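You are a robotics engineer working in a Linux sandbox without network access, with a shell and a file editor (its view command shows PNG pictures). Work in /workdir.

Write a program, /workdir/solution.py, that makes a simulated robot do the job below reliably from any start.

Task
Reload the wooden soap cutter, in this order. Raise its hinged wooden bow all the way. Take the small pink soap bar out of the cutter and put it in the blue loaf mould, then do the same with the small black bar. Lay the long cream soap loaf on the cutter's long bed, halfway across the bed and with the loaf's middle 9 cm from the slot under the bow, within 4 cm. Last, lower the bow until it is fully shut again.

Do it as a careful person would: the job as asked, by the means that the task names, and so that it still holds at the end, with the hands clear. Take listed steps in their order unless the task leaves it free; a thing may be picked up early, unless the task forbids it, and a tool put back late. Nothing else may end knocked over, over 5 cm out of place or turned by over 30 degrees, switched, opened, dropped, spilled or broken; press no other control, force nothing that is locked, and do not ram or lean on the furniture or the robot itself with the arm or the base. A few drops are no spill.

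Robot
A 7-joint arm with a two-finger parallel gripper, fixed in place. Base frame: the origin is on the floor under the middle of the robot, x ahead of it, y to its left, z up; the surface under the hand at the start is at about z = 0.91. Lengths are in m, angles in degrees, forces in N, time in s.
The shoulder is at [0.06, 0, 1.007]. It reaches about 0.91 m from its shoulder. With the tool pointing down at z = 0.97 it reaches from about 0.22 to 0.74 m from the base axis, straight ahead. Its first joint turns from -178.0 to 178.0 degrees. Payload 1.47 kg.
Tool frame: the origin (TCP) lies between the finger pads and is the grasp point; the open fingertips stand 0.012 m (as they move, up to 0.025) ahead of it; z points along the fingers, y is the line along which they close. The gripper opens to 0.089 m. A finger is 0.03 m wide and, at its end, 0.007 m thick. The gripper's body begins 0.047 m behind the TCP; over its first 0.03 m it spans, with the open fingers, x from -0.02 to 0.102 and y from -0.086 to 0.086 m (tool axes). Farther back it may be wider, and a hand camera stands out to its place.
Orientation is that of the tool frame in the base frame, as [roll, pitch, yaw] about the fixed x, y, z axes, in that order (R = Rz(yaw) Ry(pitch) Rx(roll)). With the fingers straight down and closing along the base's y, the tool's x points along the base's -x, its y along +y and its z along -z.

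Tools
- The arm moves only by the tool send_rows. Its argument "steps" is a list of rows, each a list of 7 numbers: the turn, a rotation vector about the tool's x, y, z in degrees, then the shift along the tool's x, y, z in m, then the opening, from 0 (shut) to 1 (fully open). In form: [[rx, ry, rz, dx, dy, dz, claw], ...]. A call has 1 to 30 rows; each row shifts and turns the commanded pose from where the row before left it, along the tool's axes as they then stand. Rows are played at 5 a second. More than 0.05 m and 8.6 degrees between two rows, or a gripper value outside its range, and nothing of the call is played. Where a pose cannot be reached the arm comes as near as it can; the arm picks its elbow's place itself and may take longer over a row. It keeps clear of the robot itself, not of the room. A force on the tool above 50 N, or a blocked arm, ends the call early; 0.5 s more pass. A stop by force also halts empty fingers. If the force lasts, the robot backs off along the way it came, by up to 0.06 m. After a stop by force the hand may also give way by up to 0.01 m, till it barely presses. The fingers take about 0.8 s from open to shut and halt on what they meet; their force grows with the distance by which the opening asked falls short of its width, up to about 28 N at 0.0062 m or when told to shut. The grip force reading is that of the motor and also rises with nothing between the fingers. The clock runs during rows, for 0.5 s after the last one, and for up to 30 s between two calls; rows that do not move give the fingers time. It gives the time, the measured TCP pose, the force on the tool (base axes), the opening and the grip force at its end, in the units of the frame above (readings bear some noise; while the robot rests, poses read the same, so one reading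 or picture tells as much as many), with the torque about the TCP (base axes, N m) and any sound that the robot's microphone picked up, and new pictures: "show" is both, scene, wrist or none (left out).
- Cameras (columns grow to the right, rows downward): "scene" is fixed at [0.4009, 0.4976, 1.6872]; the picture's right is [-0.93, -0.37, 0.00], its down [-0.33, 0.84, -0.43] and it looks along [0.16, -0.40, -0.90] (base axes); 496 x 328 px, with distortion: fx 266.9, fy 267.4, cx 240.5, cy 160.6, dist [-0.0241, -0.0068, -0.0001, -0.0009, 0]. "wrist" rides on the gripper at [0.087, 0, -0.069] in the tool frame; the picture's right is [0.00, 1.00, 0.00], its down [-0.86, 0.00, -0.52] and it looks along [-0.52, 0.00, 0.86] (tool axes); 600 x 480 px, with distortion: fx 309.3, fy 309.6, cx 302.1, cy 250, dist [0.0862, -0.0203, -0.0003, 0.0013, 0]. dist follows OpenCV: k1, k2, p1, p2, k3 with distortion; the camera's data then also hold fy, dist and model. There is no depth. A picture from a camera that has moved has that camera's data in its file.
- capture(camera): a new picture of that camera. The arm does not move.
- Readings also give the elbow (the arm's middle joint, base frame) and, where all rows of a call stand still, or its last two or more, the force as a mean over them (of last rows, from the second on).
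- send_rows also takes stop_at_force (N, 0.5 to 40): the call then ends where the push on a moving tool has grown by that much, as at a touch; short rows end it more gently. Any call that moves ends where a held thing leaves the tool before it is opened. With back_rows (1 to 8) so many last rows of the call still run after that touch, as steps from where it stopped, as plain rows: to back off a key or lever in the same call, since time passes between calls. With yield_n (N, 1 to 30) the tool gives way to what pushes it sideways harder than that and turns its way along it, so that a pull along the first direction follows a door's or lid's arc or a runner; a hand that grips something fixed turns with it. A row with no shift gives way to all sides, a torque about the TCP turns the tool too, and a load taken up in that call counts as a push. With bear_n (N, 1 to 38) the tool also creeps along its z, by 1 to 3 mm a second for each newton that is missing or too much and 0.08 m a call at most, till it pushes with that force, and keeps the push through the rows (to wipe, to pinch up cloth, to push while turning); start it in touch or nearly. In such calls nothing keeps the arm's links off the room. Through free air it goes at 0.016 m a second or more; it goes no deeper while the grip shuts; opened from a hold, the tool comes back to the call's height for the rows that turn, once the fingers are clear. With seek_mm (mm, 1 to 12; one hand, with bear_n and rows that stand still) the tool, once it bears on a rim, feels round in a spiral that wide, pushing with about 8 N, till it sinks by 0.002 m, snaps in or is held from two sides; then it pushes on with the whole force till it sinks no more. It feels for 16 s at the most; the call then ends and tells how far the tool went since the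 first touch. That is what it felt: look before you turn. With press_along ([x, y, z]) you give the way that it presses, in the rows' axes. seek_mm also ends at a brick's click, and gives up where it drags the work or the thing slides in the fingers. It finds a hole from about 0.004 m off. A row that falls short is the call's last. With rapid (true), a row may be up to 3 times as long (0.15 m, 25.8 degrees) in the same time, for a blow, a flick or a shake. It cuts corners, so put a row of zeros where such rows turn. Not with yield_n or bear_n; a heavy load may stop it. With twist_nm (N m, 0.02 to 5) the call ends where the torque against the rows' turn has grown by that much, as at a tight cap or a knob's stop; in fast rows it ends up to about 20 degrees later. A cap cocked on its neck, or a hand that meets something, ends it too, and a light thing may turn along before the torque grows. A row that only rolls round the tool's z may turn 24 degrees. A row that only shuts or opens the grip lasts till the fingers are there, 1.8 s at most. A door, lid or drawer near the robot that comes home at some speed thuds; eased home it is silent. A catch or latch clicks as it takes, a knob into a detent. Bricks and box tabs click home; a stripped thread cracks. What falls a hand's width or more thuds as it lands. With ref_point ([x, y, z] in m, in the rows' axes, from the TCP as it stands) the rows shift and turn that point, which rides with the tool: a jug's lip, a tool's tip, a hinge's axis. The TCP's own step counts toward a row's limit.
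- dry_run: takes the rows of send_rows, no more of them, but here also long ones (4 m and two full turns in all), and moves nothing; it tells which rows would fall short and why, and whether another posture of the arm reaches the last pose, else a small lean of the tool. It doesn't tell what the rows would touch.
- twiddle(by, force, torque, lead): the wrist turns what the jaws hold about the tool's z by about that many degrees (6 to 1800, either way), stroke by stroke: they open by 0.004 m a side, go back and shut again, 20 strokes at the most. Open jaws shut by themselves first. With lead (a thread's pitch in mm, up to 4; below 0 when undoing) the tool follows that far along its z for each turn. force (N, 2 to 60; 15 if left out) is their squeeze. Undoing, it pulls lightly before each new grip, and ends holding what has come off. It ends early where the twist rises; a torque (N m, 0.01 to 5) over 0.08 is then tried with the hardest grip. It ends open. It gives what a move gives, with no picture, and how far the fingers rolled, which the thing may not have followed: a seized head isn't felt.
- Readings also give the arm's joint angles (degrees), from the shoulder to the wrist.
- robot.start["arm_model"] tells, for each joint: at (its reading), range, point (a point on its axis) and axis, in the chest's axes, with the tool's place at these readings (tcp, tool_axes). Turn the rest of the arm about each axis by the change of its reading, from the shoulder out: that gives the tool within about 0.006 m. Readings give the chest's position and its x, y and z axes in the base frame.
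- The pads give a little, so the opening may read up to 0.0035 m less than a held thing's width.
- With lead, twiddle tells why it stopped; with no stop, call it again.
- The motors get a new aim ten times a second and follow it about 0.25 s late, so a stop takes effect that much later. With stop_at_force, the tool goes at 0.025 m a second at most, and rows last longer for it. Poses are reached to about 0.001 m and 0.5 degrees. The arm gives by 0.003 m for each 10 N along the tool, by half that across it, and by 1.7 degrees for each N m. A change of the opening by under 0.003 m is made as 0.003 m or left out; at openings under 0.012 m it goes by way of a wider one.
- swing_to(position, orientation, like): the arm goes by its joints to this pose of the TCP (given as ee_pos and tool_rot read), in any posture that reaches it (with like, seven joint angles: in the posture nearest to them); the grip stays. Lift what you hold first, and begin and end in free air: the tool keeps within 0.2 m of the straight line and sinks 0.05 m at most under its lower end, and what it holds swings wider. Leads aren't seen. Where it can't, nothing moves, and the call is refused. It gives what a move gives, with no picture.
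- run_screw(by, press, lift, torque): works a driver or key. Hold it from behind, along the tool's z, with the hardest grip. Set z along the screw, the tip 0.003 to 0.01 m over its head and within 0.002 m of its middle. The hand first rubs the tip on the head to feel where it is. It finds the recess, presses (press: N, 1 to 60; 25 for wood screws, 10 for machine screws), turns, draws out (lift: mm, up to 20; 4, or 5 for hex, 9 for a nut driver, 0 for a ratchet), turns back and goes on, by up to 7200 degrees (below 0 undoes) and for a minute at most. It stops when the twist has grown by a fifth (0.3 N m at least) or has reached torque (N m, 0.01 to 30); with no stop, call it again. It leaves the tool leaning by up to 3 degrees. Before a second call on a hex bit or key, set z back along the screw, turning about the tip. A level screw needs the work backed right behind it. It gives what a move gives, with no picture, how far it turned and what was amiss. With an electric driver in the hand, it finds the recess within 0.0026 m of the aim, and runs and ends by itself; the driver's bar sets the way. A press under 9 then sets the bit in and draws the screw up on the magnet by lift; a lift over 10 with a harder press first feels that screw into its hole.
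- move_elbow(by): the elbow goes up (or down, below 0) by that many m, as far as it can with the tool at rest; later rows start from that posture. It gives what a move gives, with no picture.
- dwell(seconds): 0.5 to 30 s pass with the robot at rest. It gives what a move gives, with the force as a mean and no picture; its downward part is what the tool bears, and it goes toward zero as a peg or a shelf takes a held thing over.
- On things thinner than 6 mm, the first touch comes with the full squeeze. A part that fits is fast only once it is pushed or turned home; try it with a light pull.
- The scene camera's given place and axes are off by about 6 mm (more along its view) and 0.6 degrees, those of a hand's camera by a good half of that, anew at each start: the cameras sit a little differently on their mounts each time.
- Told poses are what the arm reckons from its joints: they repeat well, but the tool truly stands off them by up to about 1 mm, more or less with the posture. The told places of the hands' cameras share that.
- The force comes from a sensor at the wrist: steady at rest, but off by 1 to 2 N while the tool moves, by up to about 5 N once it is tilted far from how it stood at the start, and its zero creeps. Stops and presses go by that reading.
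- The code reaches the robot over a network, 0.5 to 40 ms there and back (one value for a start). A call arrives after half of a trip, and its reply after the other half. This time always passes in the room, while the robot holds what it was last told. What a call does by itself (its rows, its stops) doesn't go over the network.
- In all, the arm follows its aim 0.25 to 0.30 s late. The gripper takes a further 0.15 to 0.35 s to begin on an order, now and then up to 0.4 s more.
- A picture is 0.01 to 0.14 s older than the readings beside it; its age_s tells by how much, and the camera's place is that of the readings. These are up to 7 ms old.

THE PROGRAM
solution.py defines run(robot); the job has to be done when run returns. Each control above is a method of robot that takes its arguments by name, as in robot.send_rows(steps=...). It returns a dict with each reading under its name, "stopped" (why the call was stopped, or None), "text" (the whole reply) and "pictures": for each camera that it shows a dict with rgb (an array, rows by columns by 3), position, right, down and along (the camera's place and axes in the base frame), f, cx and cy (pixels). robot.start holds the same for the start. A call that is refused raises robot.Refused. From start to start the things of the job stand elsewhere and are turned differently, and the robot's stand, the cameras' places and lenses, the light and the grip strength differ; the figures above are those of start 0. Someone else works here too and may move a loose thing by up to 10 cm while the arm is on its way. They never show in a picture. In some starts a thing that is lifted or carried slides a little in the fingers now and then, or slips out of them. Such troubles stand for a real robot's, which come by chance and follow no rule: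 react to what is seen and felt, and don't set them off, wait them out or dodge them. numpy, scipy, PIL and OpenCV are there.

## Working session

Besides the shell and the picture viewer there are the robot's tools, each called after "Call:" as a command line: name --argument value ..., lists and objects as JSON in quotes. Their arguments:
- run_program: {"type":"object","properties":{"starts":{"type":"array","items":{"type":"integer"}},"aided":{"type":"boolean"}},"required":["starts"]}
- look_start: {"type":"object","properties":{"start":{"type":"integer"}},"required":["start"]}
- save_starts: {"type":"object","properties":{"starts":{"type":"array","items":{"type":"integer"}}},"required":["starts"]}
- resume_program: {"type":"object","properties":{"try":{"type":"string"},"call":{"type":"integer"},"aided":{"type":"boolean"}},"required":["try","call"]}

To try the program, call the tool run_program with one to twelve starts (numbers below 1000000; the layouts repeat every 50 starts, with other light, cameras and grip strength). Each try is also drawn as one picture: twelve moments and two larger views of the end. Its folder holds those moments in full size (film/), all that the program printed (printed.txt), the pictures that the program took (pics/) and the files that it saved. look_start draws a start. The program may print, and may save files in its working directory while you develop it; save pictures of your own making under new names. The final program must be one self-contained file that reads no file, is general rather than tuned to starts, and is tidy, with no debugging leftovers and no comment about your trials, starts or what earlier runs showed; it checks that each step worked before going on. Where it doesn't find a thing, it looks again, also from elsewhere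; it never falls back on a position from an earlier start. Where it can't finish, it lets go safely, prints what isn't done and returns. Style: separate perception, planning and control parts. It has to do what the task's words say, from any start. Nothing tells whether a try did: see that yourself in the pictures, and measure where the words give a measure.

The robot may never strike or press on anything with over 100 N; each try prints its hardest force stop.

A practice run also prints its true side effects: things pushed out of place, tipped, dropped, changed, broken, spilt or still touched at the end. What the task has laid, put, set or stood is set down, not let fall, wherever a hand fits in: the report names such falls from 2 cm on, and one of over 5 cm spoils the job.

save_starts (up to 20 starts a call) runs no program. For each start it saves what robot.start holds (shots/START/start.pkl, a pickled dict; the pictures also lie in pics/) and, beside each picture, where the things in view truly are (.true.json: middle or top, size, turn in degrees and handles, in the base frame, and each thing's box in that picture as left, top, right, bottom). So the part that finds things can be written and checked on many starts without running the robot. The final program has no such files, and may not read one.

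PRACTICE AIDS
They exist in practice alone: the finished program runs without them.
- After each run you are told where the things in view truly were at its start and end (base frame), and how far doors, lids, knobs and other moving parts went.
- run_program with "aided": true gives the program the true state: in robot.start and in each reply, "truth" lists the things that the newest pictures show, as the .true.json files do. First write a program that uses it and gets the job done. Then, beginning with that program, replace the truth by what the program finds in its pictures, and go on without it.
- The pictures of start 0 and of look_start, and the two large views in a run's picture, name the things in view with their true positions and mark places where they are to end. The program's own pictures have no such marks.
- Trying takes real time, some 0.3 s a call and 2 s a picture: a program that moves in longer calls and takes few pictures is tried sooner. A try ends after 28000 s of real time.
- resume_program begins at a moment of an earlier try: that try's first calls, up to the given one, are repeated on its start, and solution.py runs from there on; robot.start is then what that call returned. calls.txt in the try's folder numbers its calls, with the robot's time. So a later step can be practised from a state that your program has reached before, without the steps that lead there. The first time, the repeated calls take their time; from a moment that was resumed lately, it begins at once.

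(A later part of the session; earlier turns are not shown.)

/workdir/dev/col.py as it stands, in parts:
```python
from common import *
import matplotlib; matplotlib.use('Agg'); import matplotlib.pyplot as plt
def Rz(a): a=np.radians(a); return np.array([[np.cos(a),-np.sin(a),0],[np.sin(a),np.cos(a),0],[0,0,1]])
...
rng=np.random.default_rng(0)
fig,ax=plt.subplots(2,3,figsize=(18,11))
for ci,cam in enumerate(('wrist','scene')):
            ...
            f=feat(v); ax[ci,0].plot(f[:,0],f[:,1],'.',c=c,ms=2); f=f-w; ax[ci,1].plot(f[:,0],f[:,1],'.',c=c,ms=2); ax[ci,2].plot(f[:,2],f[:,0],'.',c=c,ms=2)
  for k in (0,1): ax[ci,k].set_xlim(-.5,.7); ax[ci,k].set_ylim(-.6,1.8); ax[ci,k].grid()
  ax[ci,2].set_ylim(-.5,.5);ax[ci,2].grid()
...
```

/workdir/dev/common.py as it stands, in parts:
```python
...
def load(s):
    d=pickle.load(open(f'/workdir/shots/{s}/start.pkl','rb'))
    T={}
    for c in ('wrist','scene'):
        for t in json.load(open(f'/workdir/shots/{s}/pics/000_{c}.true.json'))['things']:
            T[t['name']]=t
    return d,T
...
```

View /workdir/view/a.png

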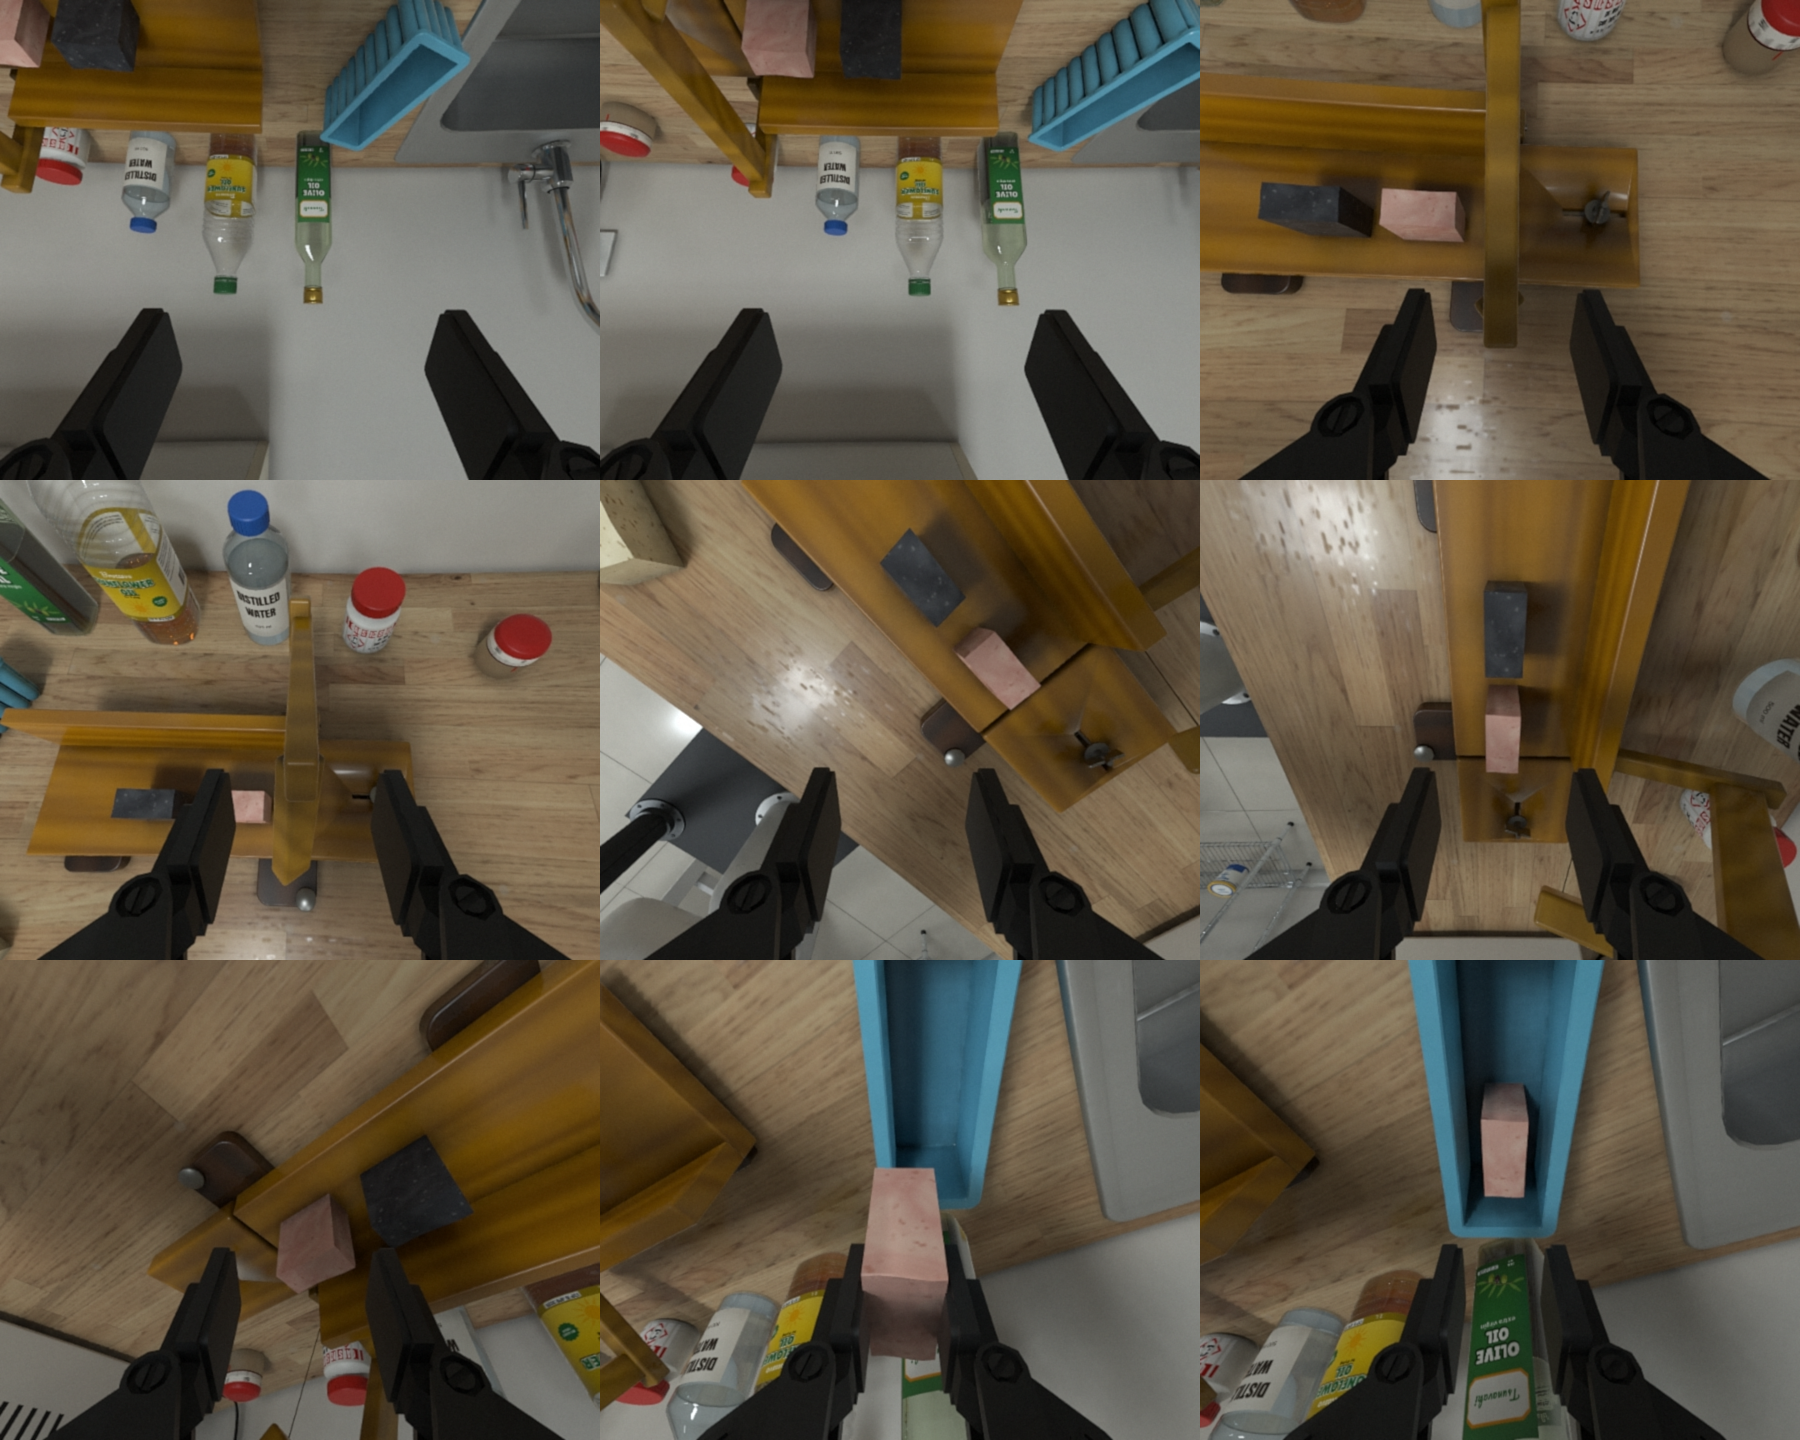

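```bash
cd /workdir/dev; python3 - <<'E'
s=open('col.py').read()
s=s.replace("import matplotlib; matplotlib.use('Agg'); import matplotlib.pyplot as plt","""
COL=dict(tan=(120,160,200),orange=(0,100,255),magenta=(255,0,255),k=(0,0,0),lime=(0,200,0),b=(255,0,0))
class Ax:
    def __init__(s,xl,yl):
        s.im=np.full((450,450,3),255,np.uint8);s.xl=xl;s.yl=yl
        for x in np.arange(-3,3,0.1 if xl[1]-xl[0]<1.5 else 0.5):
            u=s.m(x,0)[0];cv2.line(s.im,(u,0),(u,450),(225,225,225));cv2.putText(s.im,f'{x:.1f}',(u-10,445),0,.3,(0,0,0))
        for y in np.arange(-3,3,0.2):
            v=s.m(0,y)[1];cv2.line(s.im,(0,v),(450,v),(225,225,225));cv2.putText(s.im,f'{y:.1f}',(0,v),0,.3,(0,0,0))
    def m(s,x,y): return int(450*(x-s.xl[0])/(s.xl[1]-s.xl[0])),int(450-450*(y-s.yl[0])/(s.yl[1]-s.yl[0]))
    def plot(s,X,Y,_,c,ms):
        for x,y in zip(X,Y): cv2.circle(s.im,s.m(x,y),0,COL[c],-1)
""")
s=s.replace("fig,ax=plt.subplots(2,3,figsize=(18,11))","ax=np.array([[Ax((-.5,.6),(-.6,1.6)),Ax((-.7,.4),(-.9,1.3)),Ax((-2,1),(-.6,.4))] for _ in range(2)])")
s=s[:s.index("  for k in (0,1)")]+"cv2.imwrite('../view/a.png',np.vstack([np.hstack([a.im for a in r]) for r in ax]))\n"
open('col.py','w').write(s)
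E
rm ../view/a.png; python3 col.py
```

```text
(no output)
```

View /workdir/view/a.png

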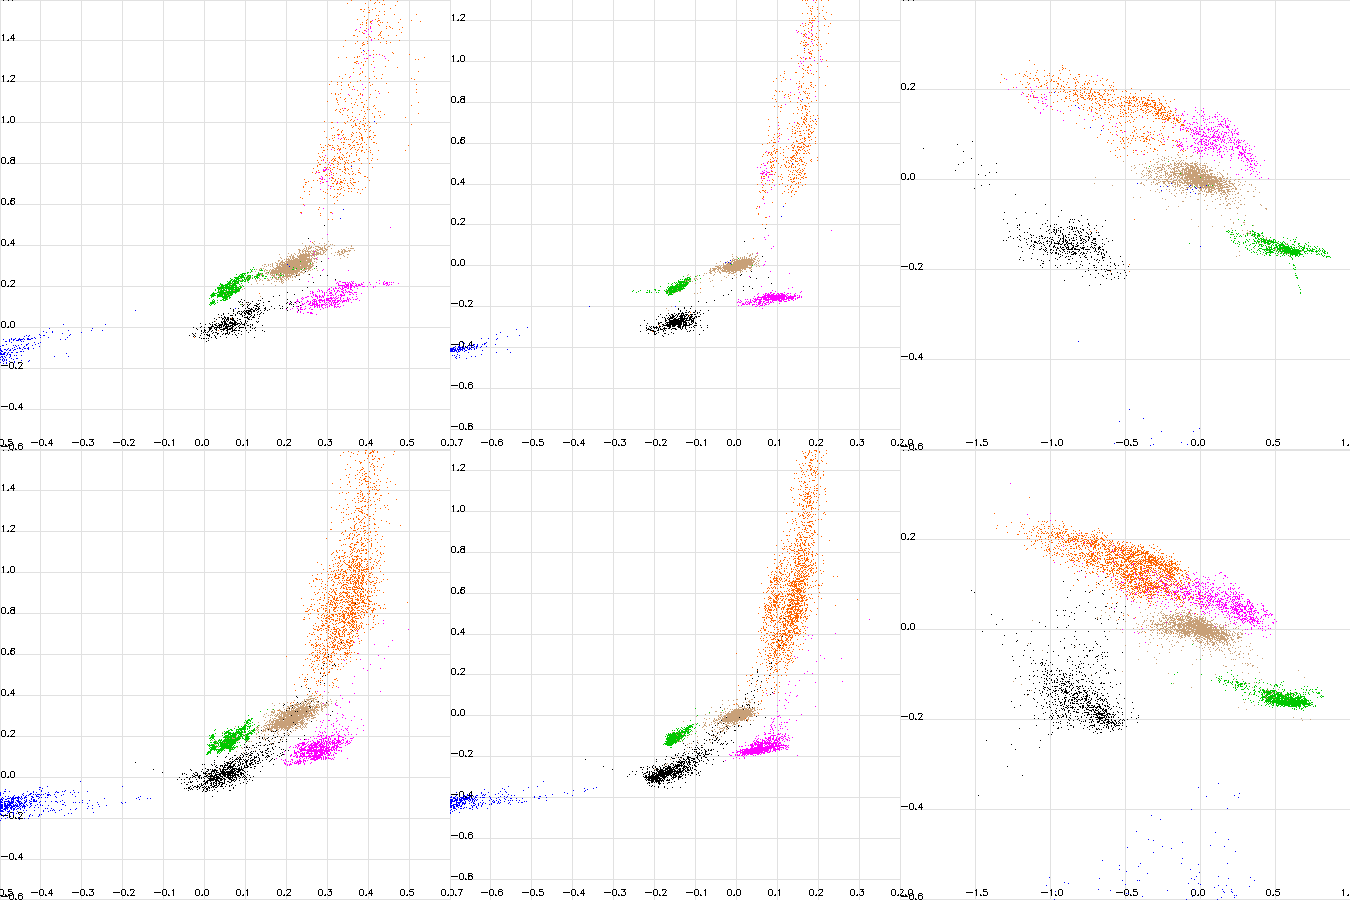

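```bash
mkdir -p /workdir/src; cd /workdir/src; cat > 10_base.py <<'E'
"""Reload the wooden soap cutter.

Raise the bow, put the pink and then the black bar in the mould, lay the loaf on
the bed, lower the bow.  The parts of this file: geometry, the shapes of the things,
perception, planning, control, and the job.  Poses are 4x4 matrices in the base
frame; lengths are in metres and angles in degrees.
"""
import itertools

import cv2
import numpy as np
from scipy.spatial.transform import Rotation

# ======================================================================= geometry

X, Y, Z = np.eye(3)
CORNER_SIGNS = np.array(list(itertools.product((-1.0, 1.0), repeat=3)))


def pose_of(rotation, position):
    """Pose, or stack of poses, from rotation matrices and positions."""
    rotation, position = np.asarray(rotation, float), np.asarray(position, float)
    pose = np.zeros(np.broadcast_shapes(rotation.shape[:-2], position.shape[:-1]) + (4, 4))
    pose[..., :3, :3], pose[..., :3, 3], pose[..., 3, 3] = rotation, position, 1.0
    return pose


def shift(x=0.0, y=0.0, z=0.0):
    return pose_of(np.eye(3), np.stack(np.broadcast_arrays(x, y, z), axis=-1))


def turn(axis, degrees=1.0):
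    """Pose that turns about `axis`, by `degrees` times the length of that axis."""
    vector = np.asarray(axis, float) * np.radians(degrees)[..., None]
    matrix = Rotation.from_rotvec(vector.reshape(-1, 3)).as_matrix()
    return pose_of(matrix.reshape(vector.shape + (3,)), np.zeros(3))


def inverse(pose):
    back = np.swapaxes(pose[..., :3, :3], -1, -2)
    return pose_of(back, -(back @ pose[..., :3, 3:])[..., 0])


def carry(pose, points):
    """Points given in the frame `pose`, in the frame that the pose is given in."""
    return np.asarray(points) @ np.swapaxes(pose[..., :3, :3], -1, -2) + pose[..., None, :3, 3]


def turn_vector(pose):
    return Rotation.from_matrix(pose[..., :3, :3]).as_rotvec(degrees=True)


def difference(a, b):
    """Distance and angle between two poses."""
    step = inverse(a) @ b
    return np.linalg.norm(step[..., :3, 3], axis=-1), np.linalg.norm(turn_vector(step), axis=-1)


def wrap(degrees, period=360.0):
    return (degrees + period / 2) % period - period / 2


def excess(value, limit, scale):
    """How far a value lies above a limit, in units of `scale`."""
    return np.maximum(value - limit, 0.0) / scale


class Boxes:
    """A set of oriented boxes, each with the room that it likes to have around it."""

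    def __init__(self, frames, half, margin=0.0):
        self.frames = np.asarray(frames, float).reshape(-1, 4, 4)
        self.half = np.asarray(half, float).reshape(-1, 3)
        self.margin = np.broadcast_to(margin, len(self.half))

    @classmethod
    def spanning(cls, *spans, margin=0.0):
        """Boxes from (x0, x1, y0, y1, z0, z1)."""
        ends = np.array(spans, float).reshape(-1, 3, 2)
        return cls(pose_of(np.eye(3), ends.mean(2)), np.ptp(ends, axis=2) / 2, margin)

    def __add__(self, other):
        return Boxes(np.r_[self.frames, other.frames], np.r_[self.half, other.half],
                     np.r_[self.margin, other.margin])

    def at(self, pose):
        return Boxes(pose @ self.frames, self.half, self.margin)

    def grown(self, by):
        return Boxes(self.frames, self.half + by, self.margin)

    def corners(self):
        return carry(self.frames, CORNER_SIGNS * self.half[:, None])


NO_BOXES = Boxes(np.zeros((0, 4, 4)), np.zeros((0, 3)))


def box_gaps(frames_a, half_a, frames_b, half_b):
    """Gap between pairs of boxes along their best separating axis (< 0: they overlap)."""
    b = inverse(frames_a) @ frames_b
    edges = np.swapaxes(b[:, :3, :3], 1, 2)
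    crossed = np.cross(np.eye(3)[None, :, None], edges[:, None]).reshape(-1, 9, 3)
    axes = np.concatenate([np.broadcast_to(np.eye(3), edges.shape), edges, crossed], axis=1)
    length = np.linalg.norm(axes, axis=2)
    gap = (np.abs(axes @ b[:, :3, 3:]) - np.abs(axes) @ half_a[..., None]
           - np.abs(axes @ b[:, :3, :3]) @ half_b[..., None])[..., 0]
    return np.where(length > 1e-3, gap / np.maximum(length, 1e-3), -np.inf).max(axis=1)


def extent(pose, half, direction):
    """How far a box reaches from its middle along a direction."""
    return np.abs(np.einsum("...ij,...i->...j", pose[..., :3, :3], direction)) @ half


# ========================================================= the shapes of the things

COUNTER = 0.910
PINK, BLACK, LOAF, MOULD, CUTTER = "pink bar", "black bar", "loaf", "mould", "cutter"

# Soap: half sizes about the middle.
SOAP = {PINK: np.array([0.0125, 0.026, 0.029]),
        BLACK: np.array([0.0125, 0.026, 0.029]),
        LOAF: np.array([0.026, 0.079, 0.029])}

# Cutter: the origin is on the counter under the hinge, x points from the bed's free
# edge to its fence, y from the slot along the long bed.
BED_TOP = 0.046
BED_SPAN = (-0.145, -0.030, 0.0, 0.266)
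BED_MIDDLE = -0.090
LOAF_FROM_SLOT = 0.093
HINGE = shift(z=0.040)
BOW_SHUT, BOW_OPEN = 0.0, 68.0
CUTTER_WOOD = Boxes.spanning(BED_SPAN + (0.030, BED_TOP),
                             (-0.030, -0.015, 0.001, 0.267, 0.030, 0.114),
                             (-0.146, -0.019, -0.129, -0.003, 0.030, BED_TOP), margin=0.004)
CUTTER_FITTINGS = Boxes.spanning((-0.196, 0.016, -0.023, 0.044, 0.0, 0.022),
                                 (-0.170, -0.010, 0.180, 0.250, 0.0, 0.022),
                                 (-0.096, -0.066, -0.105, -0.075, BED_TOP, 0.070), margin=0.004)

# Bow, about its hinge: top bar, rear post, front post; the wire runs between the posts.
BOW_SKEW = 2.0
BOW_WIDTH = 0.018
BOW_WOOD = Boxes([shift(-0.096, -0.005, 0.1025) @ turn(Z, BOW_SKEW) @ turn(Y, -4.0),
                  shift(0.0, -0.002, 0.066),
                  shift(-0.164, -0.005, 0.041) @ turn(Y, 4.0) @ turn(Z, -40.0)],
                 [(0.090, BOW_WIDTH / 2, 0.0165), (0.011, 0.009, 0.076), (0.012, 0.008, 0.057)],
                 margin=0.006)
BOW_WIRE = Boxes.spanning((-0.165, 0.0, -0.003, 0.0, -0.012, 0.002), margin=0.004)

# Mould: the origin is on the counter under its middle, y runs along it.
MOULD_RIM, MOULD_FLOOR = 0.070, 0.005
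MOULD_INSIDE = np.array([0.026, 0.080])
MOULD_WALLS = Boxes.spanning((-0.036, -0.026, -0.090, 0.090, 0.0, MOULD_RIM),
                             (0.026, 0.036, -0.090, 0.090, 0.0, MOULD_RIM),
                             (-0.036, 0.036, -0.090, -0.080, 0.0, MOULD_RIM),
                             (-0.036, 0.036, 0.080, 0.090, 0.0, MOULD_RIM), margin=0.003)

# Room, about the foot of the wall (x points into the wall): the strip where bottles
# stand, the wall cupboard above it, and the counter.
ALONG_WALL = Boxes.spanning((-0.132, 0.1, -2.0, 2.0, 0.0, 0.30),
                            (-0.235, 0.1, -2.0, 2.0, 0.51, 1.0), margin=0.008)
COUNTER_DEPTH = 0.60
COUNTER_TOP = Boxes.spanning((-2.0, 2.0, -2.0, 2.0, COUNTER - 0.1, COUNTER), margin=0.002)

# Robot.  The hand is given in the tool frame.
SHOULDER = np.array([0.06, 0.0, 1.007])
PEDESTAL = Boxes.spanning((-0.02, 0.14, -0.08, 0.08, 0.6, 1.09), margin=0.02)
FLANGE_TO_TCP, WRIST_OFFSET, ARM_LENGTH = 0.247, 0.076, 0.642
FULL_OPENING = 0.089
FINGERS_DOWN = pose_of(np.diag([1.0, -1.0, -1.0]), np.zeros(3))
WRIST_CAMERA = pose_of(np.array([(0, 1, 0), (-0.8553, 0, -0.5181), (-0.5181, 0, 0.8553)]).T,
                       (0.087, 0.0, -0.069))
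HAND_BODY = Boxes.spanning((-0.028, 0.028, -0.051, 0.051, -0.090, -0.048),
                           (-0.037, 0.037, -0.051, 0.051, -0.175, -0.090),
                           (-0.061, -0.030, -0.017, 0.017, -0.127, -0.086),
                           (0.068, 0.110, -0.022, 0.022, -0.105, -0.062),
                           (0.030, 0.090, -0.010, 0.010, -0.135, -0.090),
                           (-0.042, 0.042, -0.042, 0.042, -0.305, -0.175), margin=0.008)


def fingertip(opening):
    """How far the fingertips stand ahead of the TCP."""
    return float(np.interp(opening, (0.025, 0.055, 0.072, 0.089), (0.0245, 0.021, 0.0175, 0.012)))


def fingers(opening):
    """Pads, the ribs on their backs, knuckles and links."""
    tip, inner = fingertip(opening), opening / 2
    outer = float(np.interp(opening, (0.0, 0.025, 0.055, 0.089), (0.052, 0.063, 0.077, 0.087)))
    parts = ((0.015, inner, inner + 0.007, tip - 0.045, tip, 0.002),
             (0.011, inner, inner + 0.013, tip - 0.045, tip - 0.010, 0.002),
             (0.015, inner, inner + 0.024, tip - 0.060, tip - 0.043, 0.004),
             (0.015, inner, outer, -0.090, tip - 0.058, 0.004))
    return sum((Boxes.spanning((-x, x, side * y0, side * y1, z0, z1), margin=margin)
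                for x, y0, y1, z0, z1, margin in parts for side in (-1, 1)), NO_BOXES)


def hand(opening):
    return fingers(opening) + HAND_BODY


def soap_box(name):
    return Boxes(np.eye(4), SOAP[name], margin=0.002)


def bow_frame(cutter, angle):
    return cutter @ HINGE @ turn(Y, angle)


class World:
    """What is known of the room: the last seen pose of each thing, and the bow's angle."""

    def __init__(self, scene_camera):
        self.poses = {}
        self.bow = BOW_SHUT
        self.wall = None
        self.fixtures = COUNTER_TOP + PEDESTAL + Boxes(scene_camera, (0.05, 0.05, 0.04), 0.01)

    def boxes(self, name):
        pose = self.poses[name]
        if name == CUTTER:
            return ((CUTTER_WOOD + CUTTER_FITTINGS).at(pose)
                    + (BOW_WOOD + BOW_WIRE).at(bow_frame(pose, self.bow)))
        return (MOULD_WALLS if name == MOULD else soap_box(name)).at(pose)

    def things(self, without=()):
        return sum((self.boxes(name) for name in self.poses if name not in without), NO_BOXES)

    def room(self):
        return self.fixtures + (NO_BOXES if self.wall is None else ALONG_WALL.at(self.wall))

    def obstacles(self, without=()):
        return self.room() + self.things(without)

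    def local(self, name, point):
        return carry(inverse(self.poses[name]), [point])[0]

    def over_bed(self, point):
        x, y, _ = self.local(CUTTER, point)
        return BED_SPAN[0] < x < BED_SPAN[1] and -0.13 < y < BED_SPAN[3]

    def over_mould(self, point):
        return bool(np.all(np.abs(self.local(MOULD, point)[:2]) < MOULD_INSIDE))

    def support(self, point):
        """Height of the surface under a point."""
        if CUTTER in self.poses and self.over_bed(point):
            return COUNTER + BED_TOP
        if MOULD in self.poses and self.over_mould(point):
            return COUNTER + MOULD_FLOOR
        return COUNTER

    def in_mould(self, name):
        middle = self.poses[name][:3, 3]
        return self.over_mould(middle) and middle[2] < COUNTER + MOULD_RIM - 0.015

    def loaf_in_place(self):
        loaf = inverse(self.poses[CUTTER]) @ self.poses[LOAF]
        x, y, z = loaf[:3, 3]
        return (abs(x - BED_MIDDLE) < 0.012 and abs(y - LOAF_FROM_SLOT) < 0.025
                and y - extent(loaf, SOAP[LOAF], Y) > 0.003
                and abs(z - extent(loaf, SOAP[LOAF], Z) - BED_TOP) < 0.008
                and abs(loaf[1, 1]) > np.cos(np.radians(8.0)))

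E
cat > 30_planning.py <<'E'

# ======================================================================= planning
# Poses are chosen by their cost: about 1 for each wish that is just missed, and
# FORBIDDEN or more for a collision or a pose out of reach.

FORBIDDEN = 30.0
APPROACH = 0.06
PICK_PLAY, RELEASE_PLAY = 0.015, 0.004


def crowding(poses, boxes, obstacles):
    """Cost of the moving boxes coming near the obstacles, for each pose."""
    frames = poses[:, None] @ boxes.frames
    half = np.broadcast_to(boxes.half, frames.shape[:2] + (3,))
    wanted = boxes.margin[:, None] + obstacles.margin
    middles = frames[..., :3, 3].reshape(-1, 3)
    outside = np.maximum(np.abs(carry(inverse(obstacles.frames), middles))
                         - obstacles.half[:, None], 0.0)
    apart = np.sqrt((outside ** 2).sum(-1)).T.reshape(frames.shape[:2] + (-1,))
    n, b, o = np.nonzero(apart < np.linalg.norm(boxes.half, axis=1)[:, None] + wanted)
    gap = box_gaps(frames[n, b], half[n, b], obstacles.frames[o], obstacles.half[o])
    cost = np.zeros(apart.shape)
    cost[n, b, o] = (2 * np.clip(1 - gap / wanted[b, o], 0, 1) ** 2
                     + np.minimum(excess(-gap, 0.0, 0.001), 1.0) * FORBIDDEN + excess(-gap, 0.0, 0.001))
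    return cost.max(axis=1).sum(axis=1)


def polar(poses):
    """Tool poses about the first joint: azimuth, radius, height, lean (2) and spin.

    The spin is the way that the hand camera points, from straight outwards; the last
    joint stands at about its negative.
    """
    x, y = poses[:, 0, 3] - SHOULDER[0], poses[:, 1, 3] - SHOULDER[1]
    azimuth = np.degrees(np.arctan2(y, x))
    local = turn(Z, -azimuth) @ poses
    axis = np.cross(-Z, local[:, :3, 2])
    sine = np.maximum(np.linalg.norm(axis, axis=1), 1e-9)
    lean = axis * (np.degrees(np.arctan2(sine, -local[:, 2, 2])) / sine)[:, None]
    upright = turn(-lean) @ local
    spin = np.degrees(np.arctan2(upright[:, 1, 0], upright[:, 0, 0]))
    return np.c_[azimuth, np.hypot(x, y), poses[:, 2, 3], lean[:, :2], spin]


def from_polar(coordinates):
    azimuth, radius, height, lean_x, lean_y, spin = np.asarray(coordinates, float).T
    lean = np.stack([lean_x, lean_y, 0 * spin], axis=-1)
    return (shift(*SHOULDER[:2]) @ turn(Z, azimuth) @ shift(radius, 0.0, height)
            @ turn(lean) @ turn(Z, spin) @ FINGERS_DOWN)


def strain(poses):
    """Cost of the arm being stretched, folded or twisted, for each tool pose."""
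    shoulder = (inverse(poses) @ np.r_[SHOULDER, 1.0])[:, :3]
    span = np.hypot(np.hypot(shoulder[:, 0], shoulder[:, 1]) - WRIST_OFFSET,
                    shoulder[:, 2] + FLANGE_TO_TCP)
    roll = np.abs(np.degrees(np.arctan2(shoulder[:, 1], -shoulder[:, 0])))
    return (excess(span, ARM_LENGTH - 0.035, 0.025) ** 2
            + excess(span, ARM_LENGTH - 0.004, 0.004) * FORBIDDEN
            + excess(-span, -0.24, 0.03) ** 2 + excess(roll, 125.0, 10.0) ** 2)


def minimise(cost, seeds, low, high, rounds=26, tries=40):
    """Improve each seed by random steps, giving up the worse ones on the way.

    Values with equal bounds keep what the seed says.  Returns the best row and its cost.
    """
    random = np.random.default_rng(0)
    best, low, high = np.array(seeds, float), np.array(low, float), np.array(high, float)
    free = high > low
    for number, size in enumerate(np.geomspace(0.3, 0.02, rounds)):
        shape = (len(best), max(tries, 160 // len(best)), best.shape[1])
        steps = random.normal(size=shape) * (random.random(shape) < 0.4) * size * (high - low)
        steps[:, 0] = 0.0
        rows = np.where(free, np.clip(best[:, None] + steps, low, high), best[:, None])
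        costs = cost(rows.reshape(-1, shape[2])).reshape(shape[:2])
        best, costs = rows[np.arange(len(best)), costs.argmin(axis=1)], costs.min(axis=1)
        order = np.argsort(costs)
        best = best[order[:max(2, (len(best) + 1) // 2)] if number % 3 == 2 else order]
    return best[0], float(costs.min())


def straight(start, goal, step, turn_step=5.0):
    """Poses from just after `start` to `goal`, along a straight line."""
    distance, angle = difference(start, goal)
    count = int(max(1, np.ceil(distance / step), np.ceil(angle / turn_step)))
    part = np.arange(1, count + 1)[:, None] / count
    rotation = start @ turn(part * turn_vector(inverse(start) @ goal))
    return pose_of(rotation[:, :3, :3], start[:3, 3] + part * (goal[:3, 3] - start[:3, 3]))


def plan_route(start, last_joint, goal, boxes, obstacles):
    """Poses from `start` to `goal` round the first joint, lifted and drawn in as needed."""
    first, last = polar(np.array([start, goal]))
    first[5] = wrap(first[5] + last_joint) - last_joint

    def route(detour, part):
        lift, inward, upright, pace, early = detour.T[..., None]
        bump = np.sin(np.pi / 2 * np.minimum(1.0, 4 * np.minimum(part, 1 - part)))
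        eased = (1 - np.cos(np.pi * part)) / 2
        along = (1 - pace) * part + pace * eased
        turned = along + early * along * (1 - along)
        coordinates = first + np.stack([along] * 3 + [turned] * 3, axis=-1) * (last - first)
        coordinates[..., 1] -= inward * bump
        coordinates[..., 2] += lift * bump
        coordinates[..., 3:5] *= (1 - upright * bump)[..., None]
        return from_polar(coordinates.reshape(-1, 6))

    samples = np.linspace(0.04, 0.96, 20)
    roomy = Boxes(boxes.frames, boxes.half, boxes.margin + 0.008)

    def cost(detour):
        poses = route(detour, samples)
        trouble = (crowding(poses, roomy, obstacles) + strain(poses)).reshape(len(detour), -1)
        return (trouble.max(axis=1) + trouble.mean(axis=1)
                + np.abs(detour) @ (10.0, 6.0, 0.3, 0.1, 0.1))

    seeds = [(0, 0, 0, 0, 0), (0.03, 0.05, 0, 1, 0), (0.1, 0.15, 0, 1, 0)]
    detour, least = np.array(seeds[0], float), cost(np.array(seeds[:1], float))[0]
    if least > 0.3:
        detour, least = minimise(cost, seeds, (0, -0.05, 0, 0, -1), (0.2, 0.3, 1, 1, 1), 6, 20)
    fine = route(detour[None], np.linspace(0, 1, 401))
    distance, angle = difference(fine[:-1], fine[1:])
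    rows = np.r_[0.0, np.cumsum(np.maximum(distance / 0.032, angle / 6.0))]
    count = int(np.ceil(rows[-1])) + 2
    speed = np.minimum(1.0, np.minimum(np.arange(count) + 1, count - np.arange(count)) / 3)
    marks = np.interp(np.cumsum(speed) / speed.sum() * rows[-1], rows, np.linspace(0, 1, 401))
    return route(detour[None], marks), least


def plan_look(world, points, now, distance, avoid=()):
    """Tool pose from which the hand camera sees the points, away from earlier viewpoints."""
    middle = (points.min(axis=0) + points.max(axis=0)) / 2
    azimuth = np.degrees(np.arctan2(*(middle - SHOULDER)[1::-1]))
    obstacles, roomy = world.obstacles(), hand(FULL_OPENING).grown(0.015)

    def tool(rows):
        away, sideways, back, spin, pitch = rows.T
        camera = (shift(*middle) @ turn(Z, azimuth) @ turn(X, sideways) @ turn(Y, -back)
                  @ shift(z=away) @ turn(Z, spin - 90) @ FINGERS_DOWN @ turn(X, pitch))
        return camera @ inverse(WRIST_CAMERA)

    def cost(rows):
        poses = tool(rows)
        camera = poses @ WRIST_CAMERA
        seen = carry(inverse(camera), points)
        right, down = np.moveaxis(seen[..., :2] / np.maximum(seen[..., 2:], 0.02), -1, 0)
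        framing = (excess(np.abs(right), 0.75, 0.2) ** 2 + excess(-down, 0.6, 0.2) ** 2
                   + excess(down, 0.17, 0.25) ** 2).mean(axis=1)
        again = sum(excess(-np.linalg.norm(camera[:, :3, 3] - earlier[:3, 3], axis=1), -0.14, 0.04) ** 2
                    for earlier in avoid)
        return (crowding(poses, roomy, obstacles) + strain(poses) + 3 * framing + again
                + ((rows[:, 0] - distance) / 0.08) ** 2 + (rows[:, 1] / 25) ** 2
                + (rows[:, 2] / 30) ** 2 + (rows[:, 3] / 120) ** 2 + difference(now, poses)[1] / 150)

    seeds = [(distance, 0, back, spin, -10) for spin in (-80, 0, 80) for back in (5, 30)]
    row, _ = minimise(cost, seeds, (0.18, -45, -30, -120, -30), (0.5, 45, 55, 120, 20), 12)
    return tool(row[None])[0]


def plan_stroke(world, begin, end):
    """Grip on the bow's top bar, in the bow's frame, that can turn it from `begin` to `end`."""
    room = world.room() + world.things(without=(CUTTER,))
    front_post = Boxes(BOW_WOOD.frames[2], BOW_WOOD.half[2], 0.002)
    frames = bow_frame(world.poses[CUTTER], np.array([begin, (begin + end) / 2, end]))

    def grip(rows):
        tilt, along, up = rows.T
        return (BOW_WOOD.frames[0] @ shift(along, 0.0, up) @ turn(Y, 4.0 - tilt - min(begin, end))
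                @ FINGERS_DOWN)

    def cost(rows):
        grips = grip(rows)
        held = (frames[:, None] @ grips).reshape(-1, 4, 4)
        poses = np.r_[held, (frames[::2, None] @ grips @ shift(z=-APPROACH)).reshape(-1, 4, 4)]
        arm = (crowding(poses, hand(0.045), room) + strain(poses)).reshape(5, -1).max(axis=0)
        area, _ = pad_contact(inverse(grips) @ BOW_WOOD.frames[0], BOW_WOOD.half[0], BOW_WIDTH)
        return (arm + crowding(grips, fingers(BOW_WIDTH), front_post)
                + crowding(grips, HAND_BODY, BOW_WOOD) + 2 * excess(-area, -7e-4, 5e-4) ** 2
                + ((rows[:, 0] - 38) / 15) ** 2 + ((rows[:, 1] + 0.05) / 0.05) ** 2)

    row, least = minimise(cost, [(38, -0.04, 0.012), (45, -0.06, 0.02)],
                          (20, -0.085, 0.0), (55, -0.02, 0.03), 12)
    return grip(row[None])[0], least


def pad_contact(held, half, width):
    """Area and middle of the patch where the pads lie on a box (given in the tool frame)."""
    x, z = np.meshgrid(np.linspace(-0.0135, 0.0135, 10), fingertip(width) - np.linspace(0.0015, 0.0375, 13))
    pad = np.c_[x.ravel(), np.zeros(x.size), z.ravel()]
    depth = (half - np.abs(carry(inverse(held), pad))).min(axis=-1)
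    inside = np.clip(depth / 0.003 + 0.5, 0.0, 1.0)
    return inside.sum(axis=1) * 0.003 ** 2, inside @ pad / (inside.sum(axis=1)[:, None] + 1e-9)


class Target:
    """A place for a piece of soap: a frame on the surface, and how far the piece may stray."""

    def __init__(self, frame, ways, stray, cost):
        self.frame, self.ways, self.stray, self.cost = frame, ways, np.array(stray, float), cost

    def poses(self, half, rows):
        """Rows hold: which way round, x, y, yaw, pitch, roll, and the gap to the surface."""
        way, x, y, yaw, pitch, roll, gap = rows.T
        turned = turn(Z, yaw) @ turn(X, pitch) @ turn(Y, roll) @ self.ways[way.astype(int)]
        return self.frame @ shift(x, y, extent(turned, half, Z) + gap) @ turned


def quarter_turns(*axes):
    """The ways round that a box has by a half turn about z and quarter turns about `axes`."""
    ways = [turn(Z, 0.0), turn(Z, 180.0)]
    for axis in axes:
        ways = [way @ turn(axis, angle) for way in ways for angle in (0.0, 90.0, 180.0, 270.0)]
    return np.array(ways)


def mould_target(world, leave_room):
    """On edge on the mould's floor; with `leave_room`, in the end farther from the robot."""
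    frame = world.poses[MOULD] @ shift(z=MOULD_FLOOR)
    if (frame[:3, 3] - SHOULDER) @ frame[:3, 1] < 0:
        frame = frame @ turn(Z, 180.0)

    def cost(local, half):
        near_face = local[:, 1, 3] - extent(local, half, Y)
        return leave_room * (excess(-near_face, -0.0105, 0.008) + excess(-near_face, 0.012, 0.002))

    return Target(frame, quarter_turns(X), (0.010, 0.042, 25.0, 20.0, 12.0, 0.04), cost)


def bed_target(world):
    frame = world.poses[CUTTER] @ shift(BED_MIDDLE, LOAF_FROM_SLOT, BED_TOP)
    return Target(frame, quarter_turns(Y), (0.0,) * 6, lambda local, half: 0.0)


def counter_target(world):
    """Upright on the counter, in front of the long bed."""
    frame = world.poses[CUTTER] @ shift(-0.235, 0.13)

    def cost(local, half):
        from_wall = -(inverse(world.wall) @ frame @ local)[:, 0, 3]
        return excess(from_wall, COUNTER_DEPTH - 0.07, 0.01) ** 2

    return Target(frame, quarter_turns(X), (0.05, 0.14, 90.0, 0.0, 0.0, 0.0), cost)


class Transfer:
    """Plans how one piece of soap is gripped across one of its axes and set down."""

    def __init__(self, world, name, axis, target):
        self.half, self.axis, self.target = SOAP[name], axis, target
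        self.pose, self.box = world.poses.get(name), soap_box(name)
        self.width = 2 * self.half[axis]
        self.obstacles = world.obstacles(without=(name,))
        self.heavy = name == LOAF
        self.place_low = np.r_[0, -target.stray[:5], 0.0]
        self.place_high = np.r_[0, target.stray]

    def grasps(self, rows):
        """Rows hold: which way round, tilt about the closing axis, offset, depth."""
        side, tilt, offset, depth = rows.T
        closing = self.pose[:3, self.axis] * side[:, None]
        down = closing * closing[:, 2:] - Z
        down /= np.linalg.norm(down, axis=1, keepdims=True)
        square = pose_of(np.stack([np.cross(closing, down), closing, down], axis=-1), self.pose[:3, 3])
        return (square @ shift(offset, 0.0, depth - extent(self.pose, self.half, down))
                @ turn(Y, tilt) @ shift(z=-fingertip(self.width)))

    def grip_cost(self, tools, held):
        """A grip is good with much pad on the soap, right above its middle."""
        area, patch = pad_contact(held, self.half, self.width)
        lever = np.linalg.norm((tools[:, :2, :3] @ (held[:, :3, 3] - patch)[..., None])[..., 0], axis=1)
        wanted, tolerated = (1.0e-3, 0.004) if self.heavy else (6.5e-4, 0.015)
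        return (4 * excess(-area, -wanted, wanted) ** 2 + excess(-area, -0.3 * wanted, 0.1 * wanted) ** 2 * 8
                + (lever / tolerated) ** 2)

    def pick_cost(self, tools):
        held = inverse(tools) @ self.pose
        opened = hand(min(self.width + PICK_PLAY, FULL_OPENING))
        on_the_way = np.r_[tools, tools @ shift(z=-APPROACH / 2), tools @ shift(z=-APPROACH),
                           shift(z=APPROACH) @ tools]
        trouble = (crowding(on_the_way, opened, self.obstacles) + strain(on_the_way)).reshape(4, -1)
        return (trouble.max(axis=0) + crowding(tools, HAND_BODY, self.box.at(self.pose))
                + self.grip_cost(tools, held) + 1.5 * (1 + tools[:, 2, 2]))

    def place_cost(self, rows, held):
        soap = self.target.poses(self.half, rows)
        tools = soap @ inverse(held)
        local = inverse(self.target.frame) @ soap
        fall = local[:, 2, 3] - self.half[np.abs(local[:, 2, :3]).argmax(axis=1)]
        on_the_way = np.r_[tools, shift(z=MOULD_RIM) @ tools]
        trouble = (crowding(on_the_way, hand(self.width + RELEASE_PLAY), self.obstacles)
                   + strain(on_the_way)).reshape(2, -1)
        return (trouble.max(axis=0) + crowding(shift(z=0.007) @ soap, self.box, self.obstacles)
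                + self.target.cost(local, self.half) + fall / 0.003 + excess(fall, 0.015, 0.002)
                + ((rows[:, 3:6] / (90.0 if self.target.stray[2] > 45 else 15.0, 8.0, 8.0)) ** 2).sum(axis=1)
                + 1.5 * (1 + tools[:, 2, 2]) + excess(tools[:, 2, 2], -0.35, 0.02))

    def plan_both(self):
        """Best grasp, given that it has to serve for setting down too; and its cost."""
        def cost(rows):
            tools = self.grasps(rows[:, :4])
            return self.pick_cost(tools) + self.place_cost(rows[:, 4:], inverse(tools) @ self.pose)

        depth = min(0.035 if self.heavy else 0.02, 2 * extent(self.pose, self.half, Z) - 0.006)
        seeds = np.array([(side, tilt, 0, depth, way, 0, y, 0, 0, 0, 0)
                          for side in (-1, 1) for tilt in (-20, 15, 50)
                          for way in range(len(self.target.ways))
                          for y in {-0.8 * self.target.stray[1], 0.8 * self.target.stray[1]}])
        tools = self.target.poses(self.half, seeds[:, 4:]) @ inverse(self.pose) @ self.grasps(seeds[:, :4])
        seeds = seeds[tools[:, 2, 2] < -0.3]
        if not len(seeds):
            return None, np.inf
        row, least = minimise(cost, seeds, np.r_[0, -45, -0.02, 0.003, self.place_low],
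                              np.r_[0, 65, 0.02, 0.045, self.place_high])
        return self.grasps(row[None, :4])[0], least

    def plan_place(self, held, now=None):
        """Tool pose at which to let go of soap held as `held`, its gap, and the cost."""
        def cost(rows):
            tools = self.target.poses(self.half, rows) @ inverse(held)
            moving = 0.0 if now is None else difference(now, tools)[1] / 60
            return self.place_cost(rows, held) + moving

        seeds = np.array([(way, 0, y, 0, 0, 0, 0) for way in range(len(self.target.ways))
                          for y in {-0.8 * self.target.stray[1], 0.8 * self.target.stray[1]}], float)
        row, least = minimise(cost, seeds, self.place_low, self.place_high, 20)
        return self.target.poses(self.half, row[None])[0] @ inverse(held), row[-1], least


def plan_transfer(world, name, target):
    """The axis to grip a piece of soap across, the grasp, and the cost."""
    plans = [(None, None, np.inf)]
    for axis in range(3):
        level = abs(world.poses[name][2, axis]) < 0.7
        if level and 2 * SOAP[name][axis] < FULL_OPENING - PICK_PLAY:
            plans.append((axis,) + Transfer(world, name, axis, target).plan_both())
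    return min(plans, key=lambda plan: plan[2])

E
cat > ../dev/plantest.py <<'E'
import sys,time
from common import load
exec(open('/workdir/src/10_base.py').read()); exec(open('/workdir/src/30_planning.py').read())
np.set_printoptions(precision=3,suppress=True,linewidth=200)
BASEX={0:.74,1:.747,3:.754,4:.8,5:.792,6:.79,7:.745,10:.75,11:.746,12:.79,13:.84,14:.79,15:.745,17:.76,18:.79,19:.8,20:.8,21:.75,22:.8,23:.79,24:.84,25:.84,26:.8,27:.84,28:.79,29:.85,30:.84,31:.79,33:.85,34:.74,35:.85,36:.8,37:.745,38:.79,39:.8,2:.75,8:.75,9:.8,16:.75,32:.8}
def truth_world(s):
    d,T=load(s); w=World(shift(*d['pictures']['scene']['position']))
    pk=T['pink clay soap bar']; yaw=pk['yaw']+180
    w.poses[CUTTER]=shift(*T['cutter bow']['pivot'][:2],COUNTER)@turn(Z,yaw)
    for n,k in ((PINK,'pink clay soap bar'),(BLACK,'charcoal soap bar')): w.poses[n]=shift(*T[k]['centre'])@turn(Z,T[k]['yaw'])
    t=T['oat soap loaf']; w.poses[LOAF]=shift(*t['centre'])@turn(Z,t['yaw']+90)
    t=T['silicone loaf mould']; w.poses[MOULD]=shift(*t['centre'][:2],COUNTER)@turn(Z,t['yaw']+90)
    w.wall=turn(Z,round(wrap(yaw)/45)*45)@shift(BASEX[s]+0.095,0,COUNTER)
    return w
if __name__=='__main__':
  for s in map(int,sys.argv[1:]):
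    w=truth_world(s); out=f'{s}: '; t0=time.time()
    for a,b in ((0,24),(24,47),(47,68)):
        g,c=plan_stroke(w,a,b); out+=f'[{np.degrees(np.arccos(-(turn(Y,a)@g)[2,2])):.0f} {g[0,3]:.3f} {g[2,3]:.3f} c{c:.1f}]'
    w.bow=68
    for n in (PINK,BLACK,LOAF):
        tg=bed_target(w) if n==LOAF else mould_target(w,n==PINK)
        ax,g,c=plan_transfer(w,n,tg); held=inverse(g)@w.poses[n]
        tr=Transfer(w,n,ax,tg); tool,gap,c2=tr.plan_place(held)
        w.poses[n]=tool@held; loc=inverse(tg.frame)@w.poses[n]
        area,_=pad_contact(held[None],SOAP[n],tr.width)
        tilt=np.degrees(np.arccos(np.abs(loc[2,:3]).max())); yaw=np.degrees(np.arcsin(abs(loc[1,0])))
        out+=f'\n    {n[:4]} ax{ax} tilt{np.degrees(np.arcsin(g[2,0])):.0f}>{np.degrees(np.arcsin(tool[2,0])):.0f} area{area[0]*1e6:.0f} at{loc[:2,3]} lean{tilt:.0f} yaw{yaw:.0f} gap{gap:.3f} strain{strain((shift(z=.07)@tool)[None])[0]:.1f} c{c:.1f}/{c2:.1f}'
        if n!=LOAF: w.poses[n]=tg.frame@shift(loc[0,3],loc[1,3],0.029)
    print(out,f't{time.time()-t0:.0f}',flush=True)
E
cd ../dev; export OMP_NUM_THREADS=1 OPENBLAS_NUM_THREADS=1; python3 plantest.py 0 15 13 24 38 25 33
```

```text
0: [38 -0.144 0.117 c0.0][38 -0.147 0.116 c0.0][39 -0.157 0.116 c0.3]
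    pink ax1 tilt17>17 area616 at[-0.004  0.035] lean0 yaw0 gap0.000 strain0.0 c0.4/0.3
    blac ax1 tilt1>1 area737 at[ 0.003 -0.035] lean0 yaw0 gap0.000 strain0.2 c0.2/0.2
    loaf ax0 tilt0>0 area1000 at[0. 0.] leannan yaw0 gap0.000 strain0.0 c0.0/0.0 t10
15: [37 -0.144 0.117 c0.0][38 -0.147 0.116 c0.0][34 -0.151 0.116 c0.2]
    pink ax1 tilt16>16 area593 at[-0.005  0.035] lean0 yaw0 gap0.000 strain0.0 c0.4/0.3
    blac ax1 tilt0>0 area742 at[ 0.005 -0.035] leannan yaw0 gap0.000 strain0.0 c0.3/0.3
    loaf ax0 tilt0>0 area1000 at[0. 0.] leannan yaw0 gap0.000 strain0.0 c0.0/0.0 t10
13: [38 -0.144 0.117 c0.0][39 -0.147 0.116 c0.0][45 -0.159 0.117 c0.8]
    pink ax1 tilt36>35 area355 at[0.006 0.036] lean1 yaw0 gap0.000 strain0.5 c2.1/1.0
    blac ax1 tilt35>35 area358 at[-0.    -0.035] leannan yaw0 gap0.000 strain0.0 c1.7/0.6
    loaf ax0 tilt0>0 area1000 at[0. 0.] leannan yaw0 gap0.000 strain0.0 c0.0/0.0 t10
24: [38 -0.144 0.117 c0.0][46 -0.149 0.116 c0.4][53 -0.182 0.114 c4.2]
    pink ax1 tilt28>28 area476 at[-0.     0.035] lean0 yaw0 gap0.000 strain0.1 c1.0/0.5
    blac ax1 tilt22>22 area564 at[ 0.004 -0.036] lean0 yaw0 gap0.000 strain0.2 c0.6/0.4
    loaf ax0 tilt-0>-0 area1106 at[0. 0.] lean0 yaw0 gap0.000 strain0.0 c0.0/0.0 t10
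38: [38 -0.144 0.117 c0.0][38 -0.147 0.116 c0.0][34 -0.151 0.116 c0.2]
    pink ax0 tilt32>34 area194 at[0.001 0.037] lean1 yaw1 gap0.012 strain0.4 c7.3/5.0
    blac ax1 tilt-20>-20 area524 at[-0.    -0.028] lean10 yaw8 gap0.000 strain1.5 c5.2/4.9
    loaf ax0 tilt0>0 area1000 at[0. 0.] leannan yaw0 gap0.000 strain0.0 c0.0/0.0 t10
25: [38 -0.144 0.117 c0.0][38 -0.147 0.116 c0.0][41 -0.157 0.116 c0.4]
    pink ax1 tilt60>63 area267 at[-0.001  0.027] lean7 yaw14 gap0.006 strain1.5 c12.0/9.4
    blac ax1 tilt59>60 area258 at[ 0.002 -0.035] lean1 yaw1 gap0.008 strain1.2 c7.1/5.0
    loaf ax0 tilt0>0 area1000 at[0. 0.] leannan yaw0 gap0.000 strain0.0 c0.0/0.0 t10
33: [38 -0.144 0.117 c0.0][43 -0.148 0.116 c0.1][49 -0.160 0.118 c1.4]
    pink ax0 tilt-16>65 area323 at[0.001 0.029] lean9 yaw8 gap0.017 strain0.9 c21.9/18.5
    blac ax0 tilt39>46 area194 at[ 0.001 -0.042] lean7 yaw8 gap0.010 strain1.4 c11.5/7.2
    loaf ax0 tilt-13>-13 area1167 at[0. 0.] lean0 yaw0 gap0.000 strain0.6 c1.2/0.6 t10/workdir/dev/plantest.py:27: RuntimeWarning: invalid value encountered in arccos
  tilt=np.degrees(np.arccos(np.abs(loc[2,:3]).max())); yaw=np.degrees(np.arcsin(abs(loc[1,0])))
```

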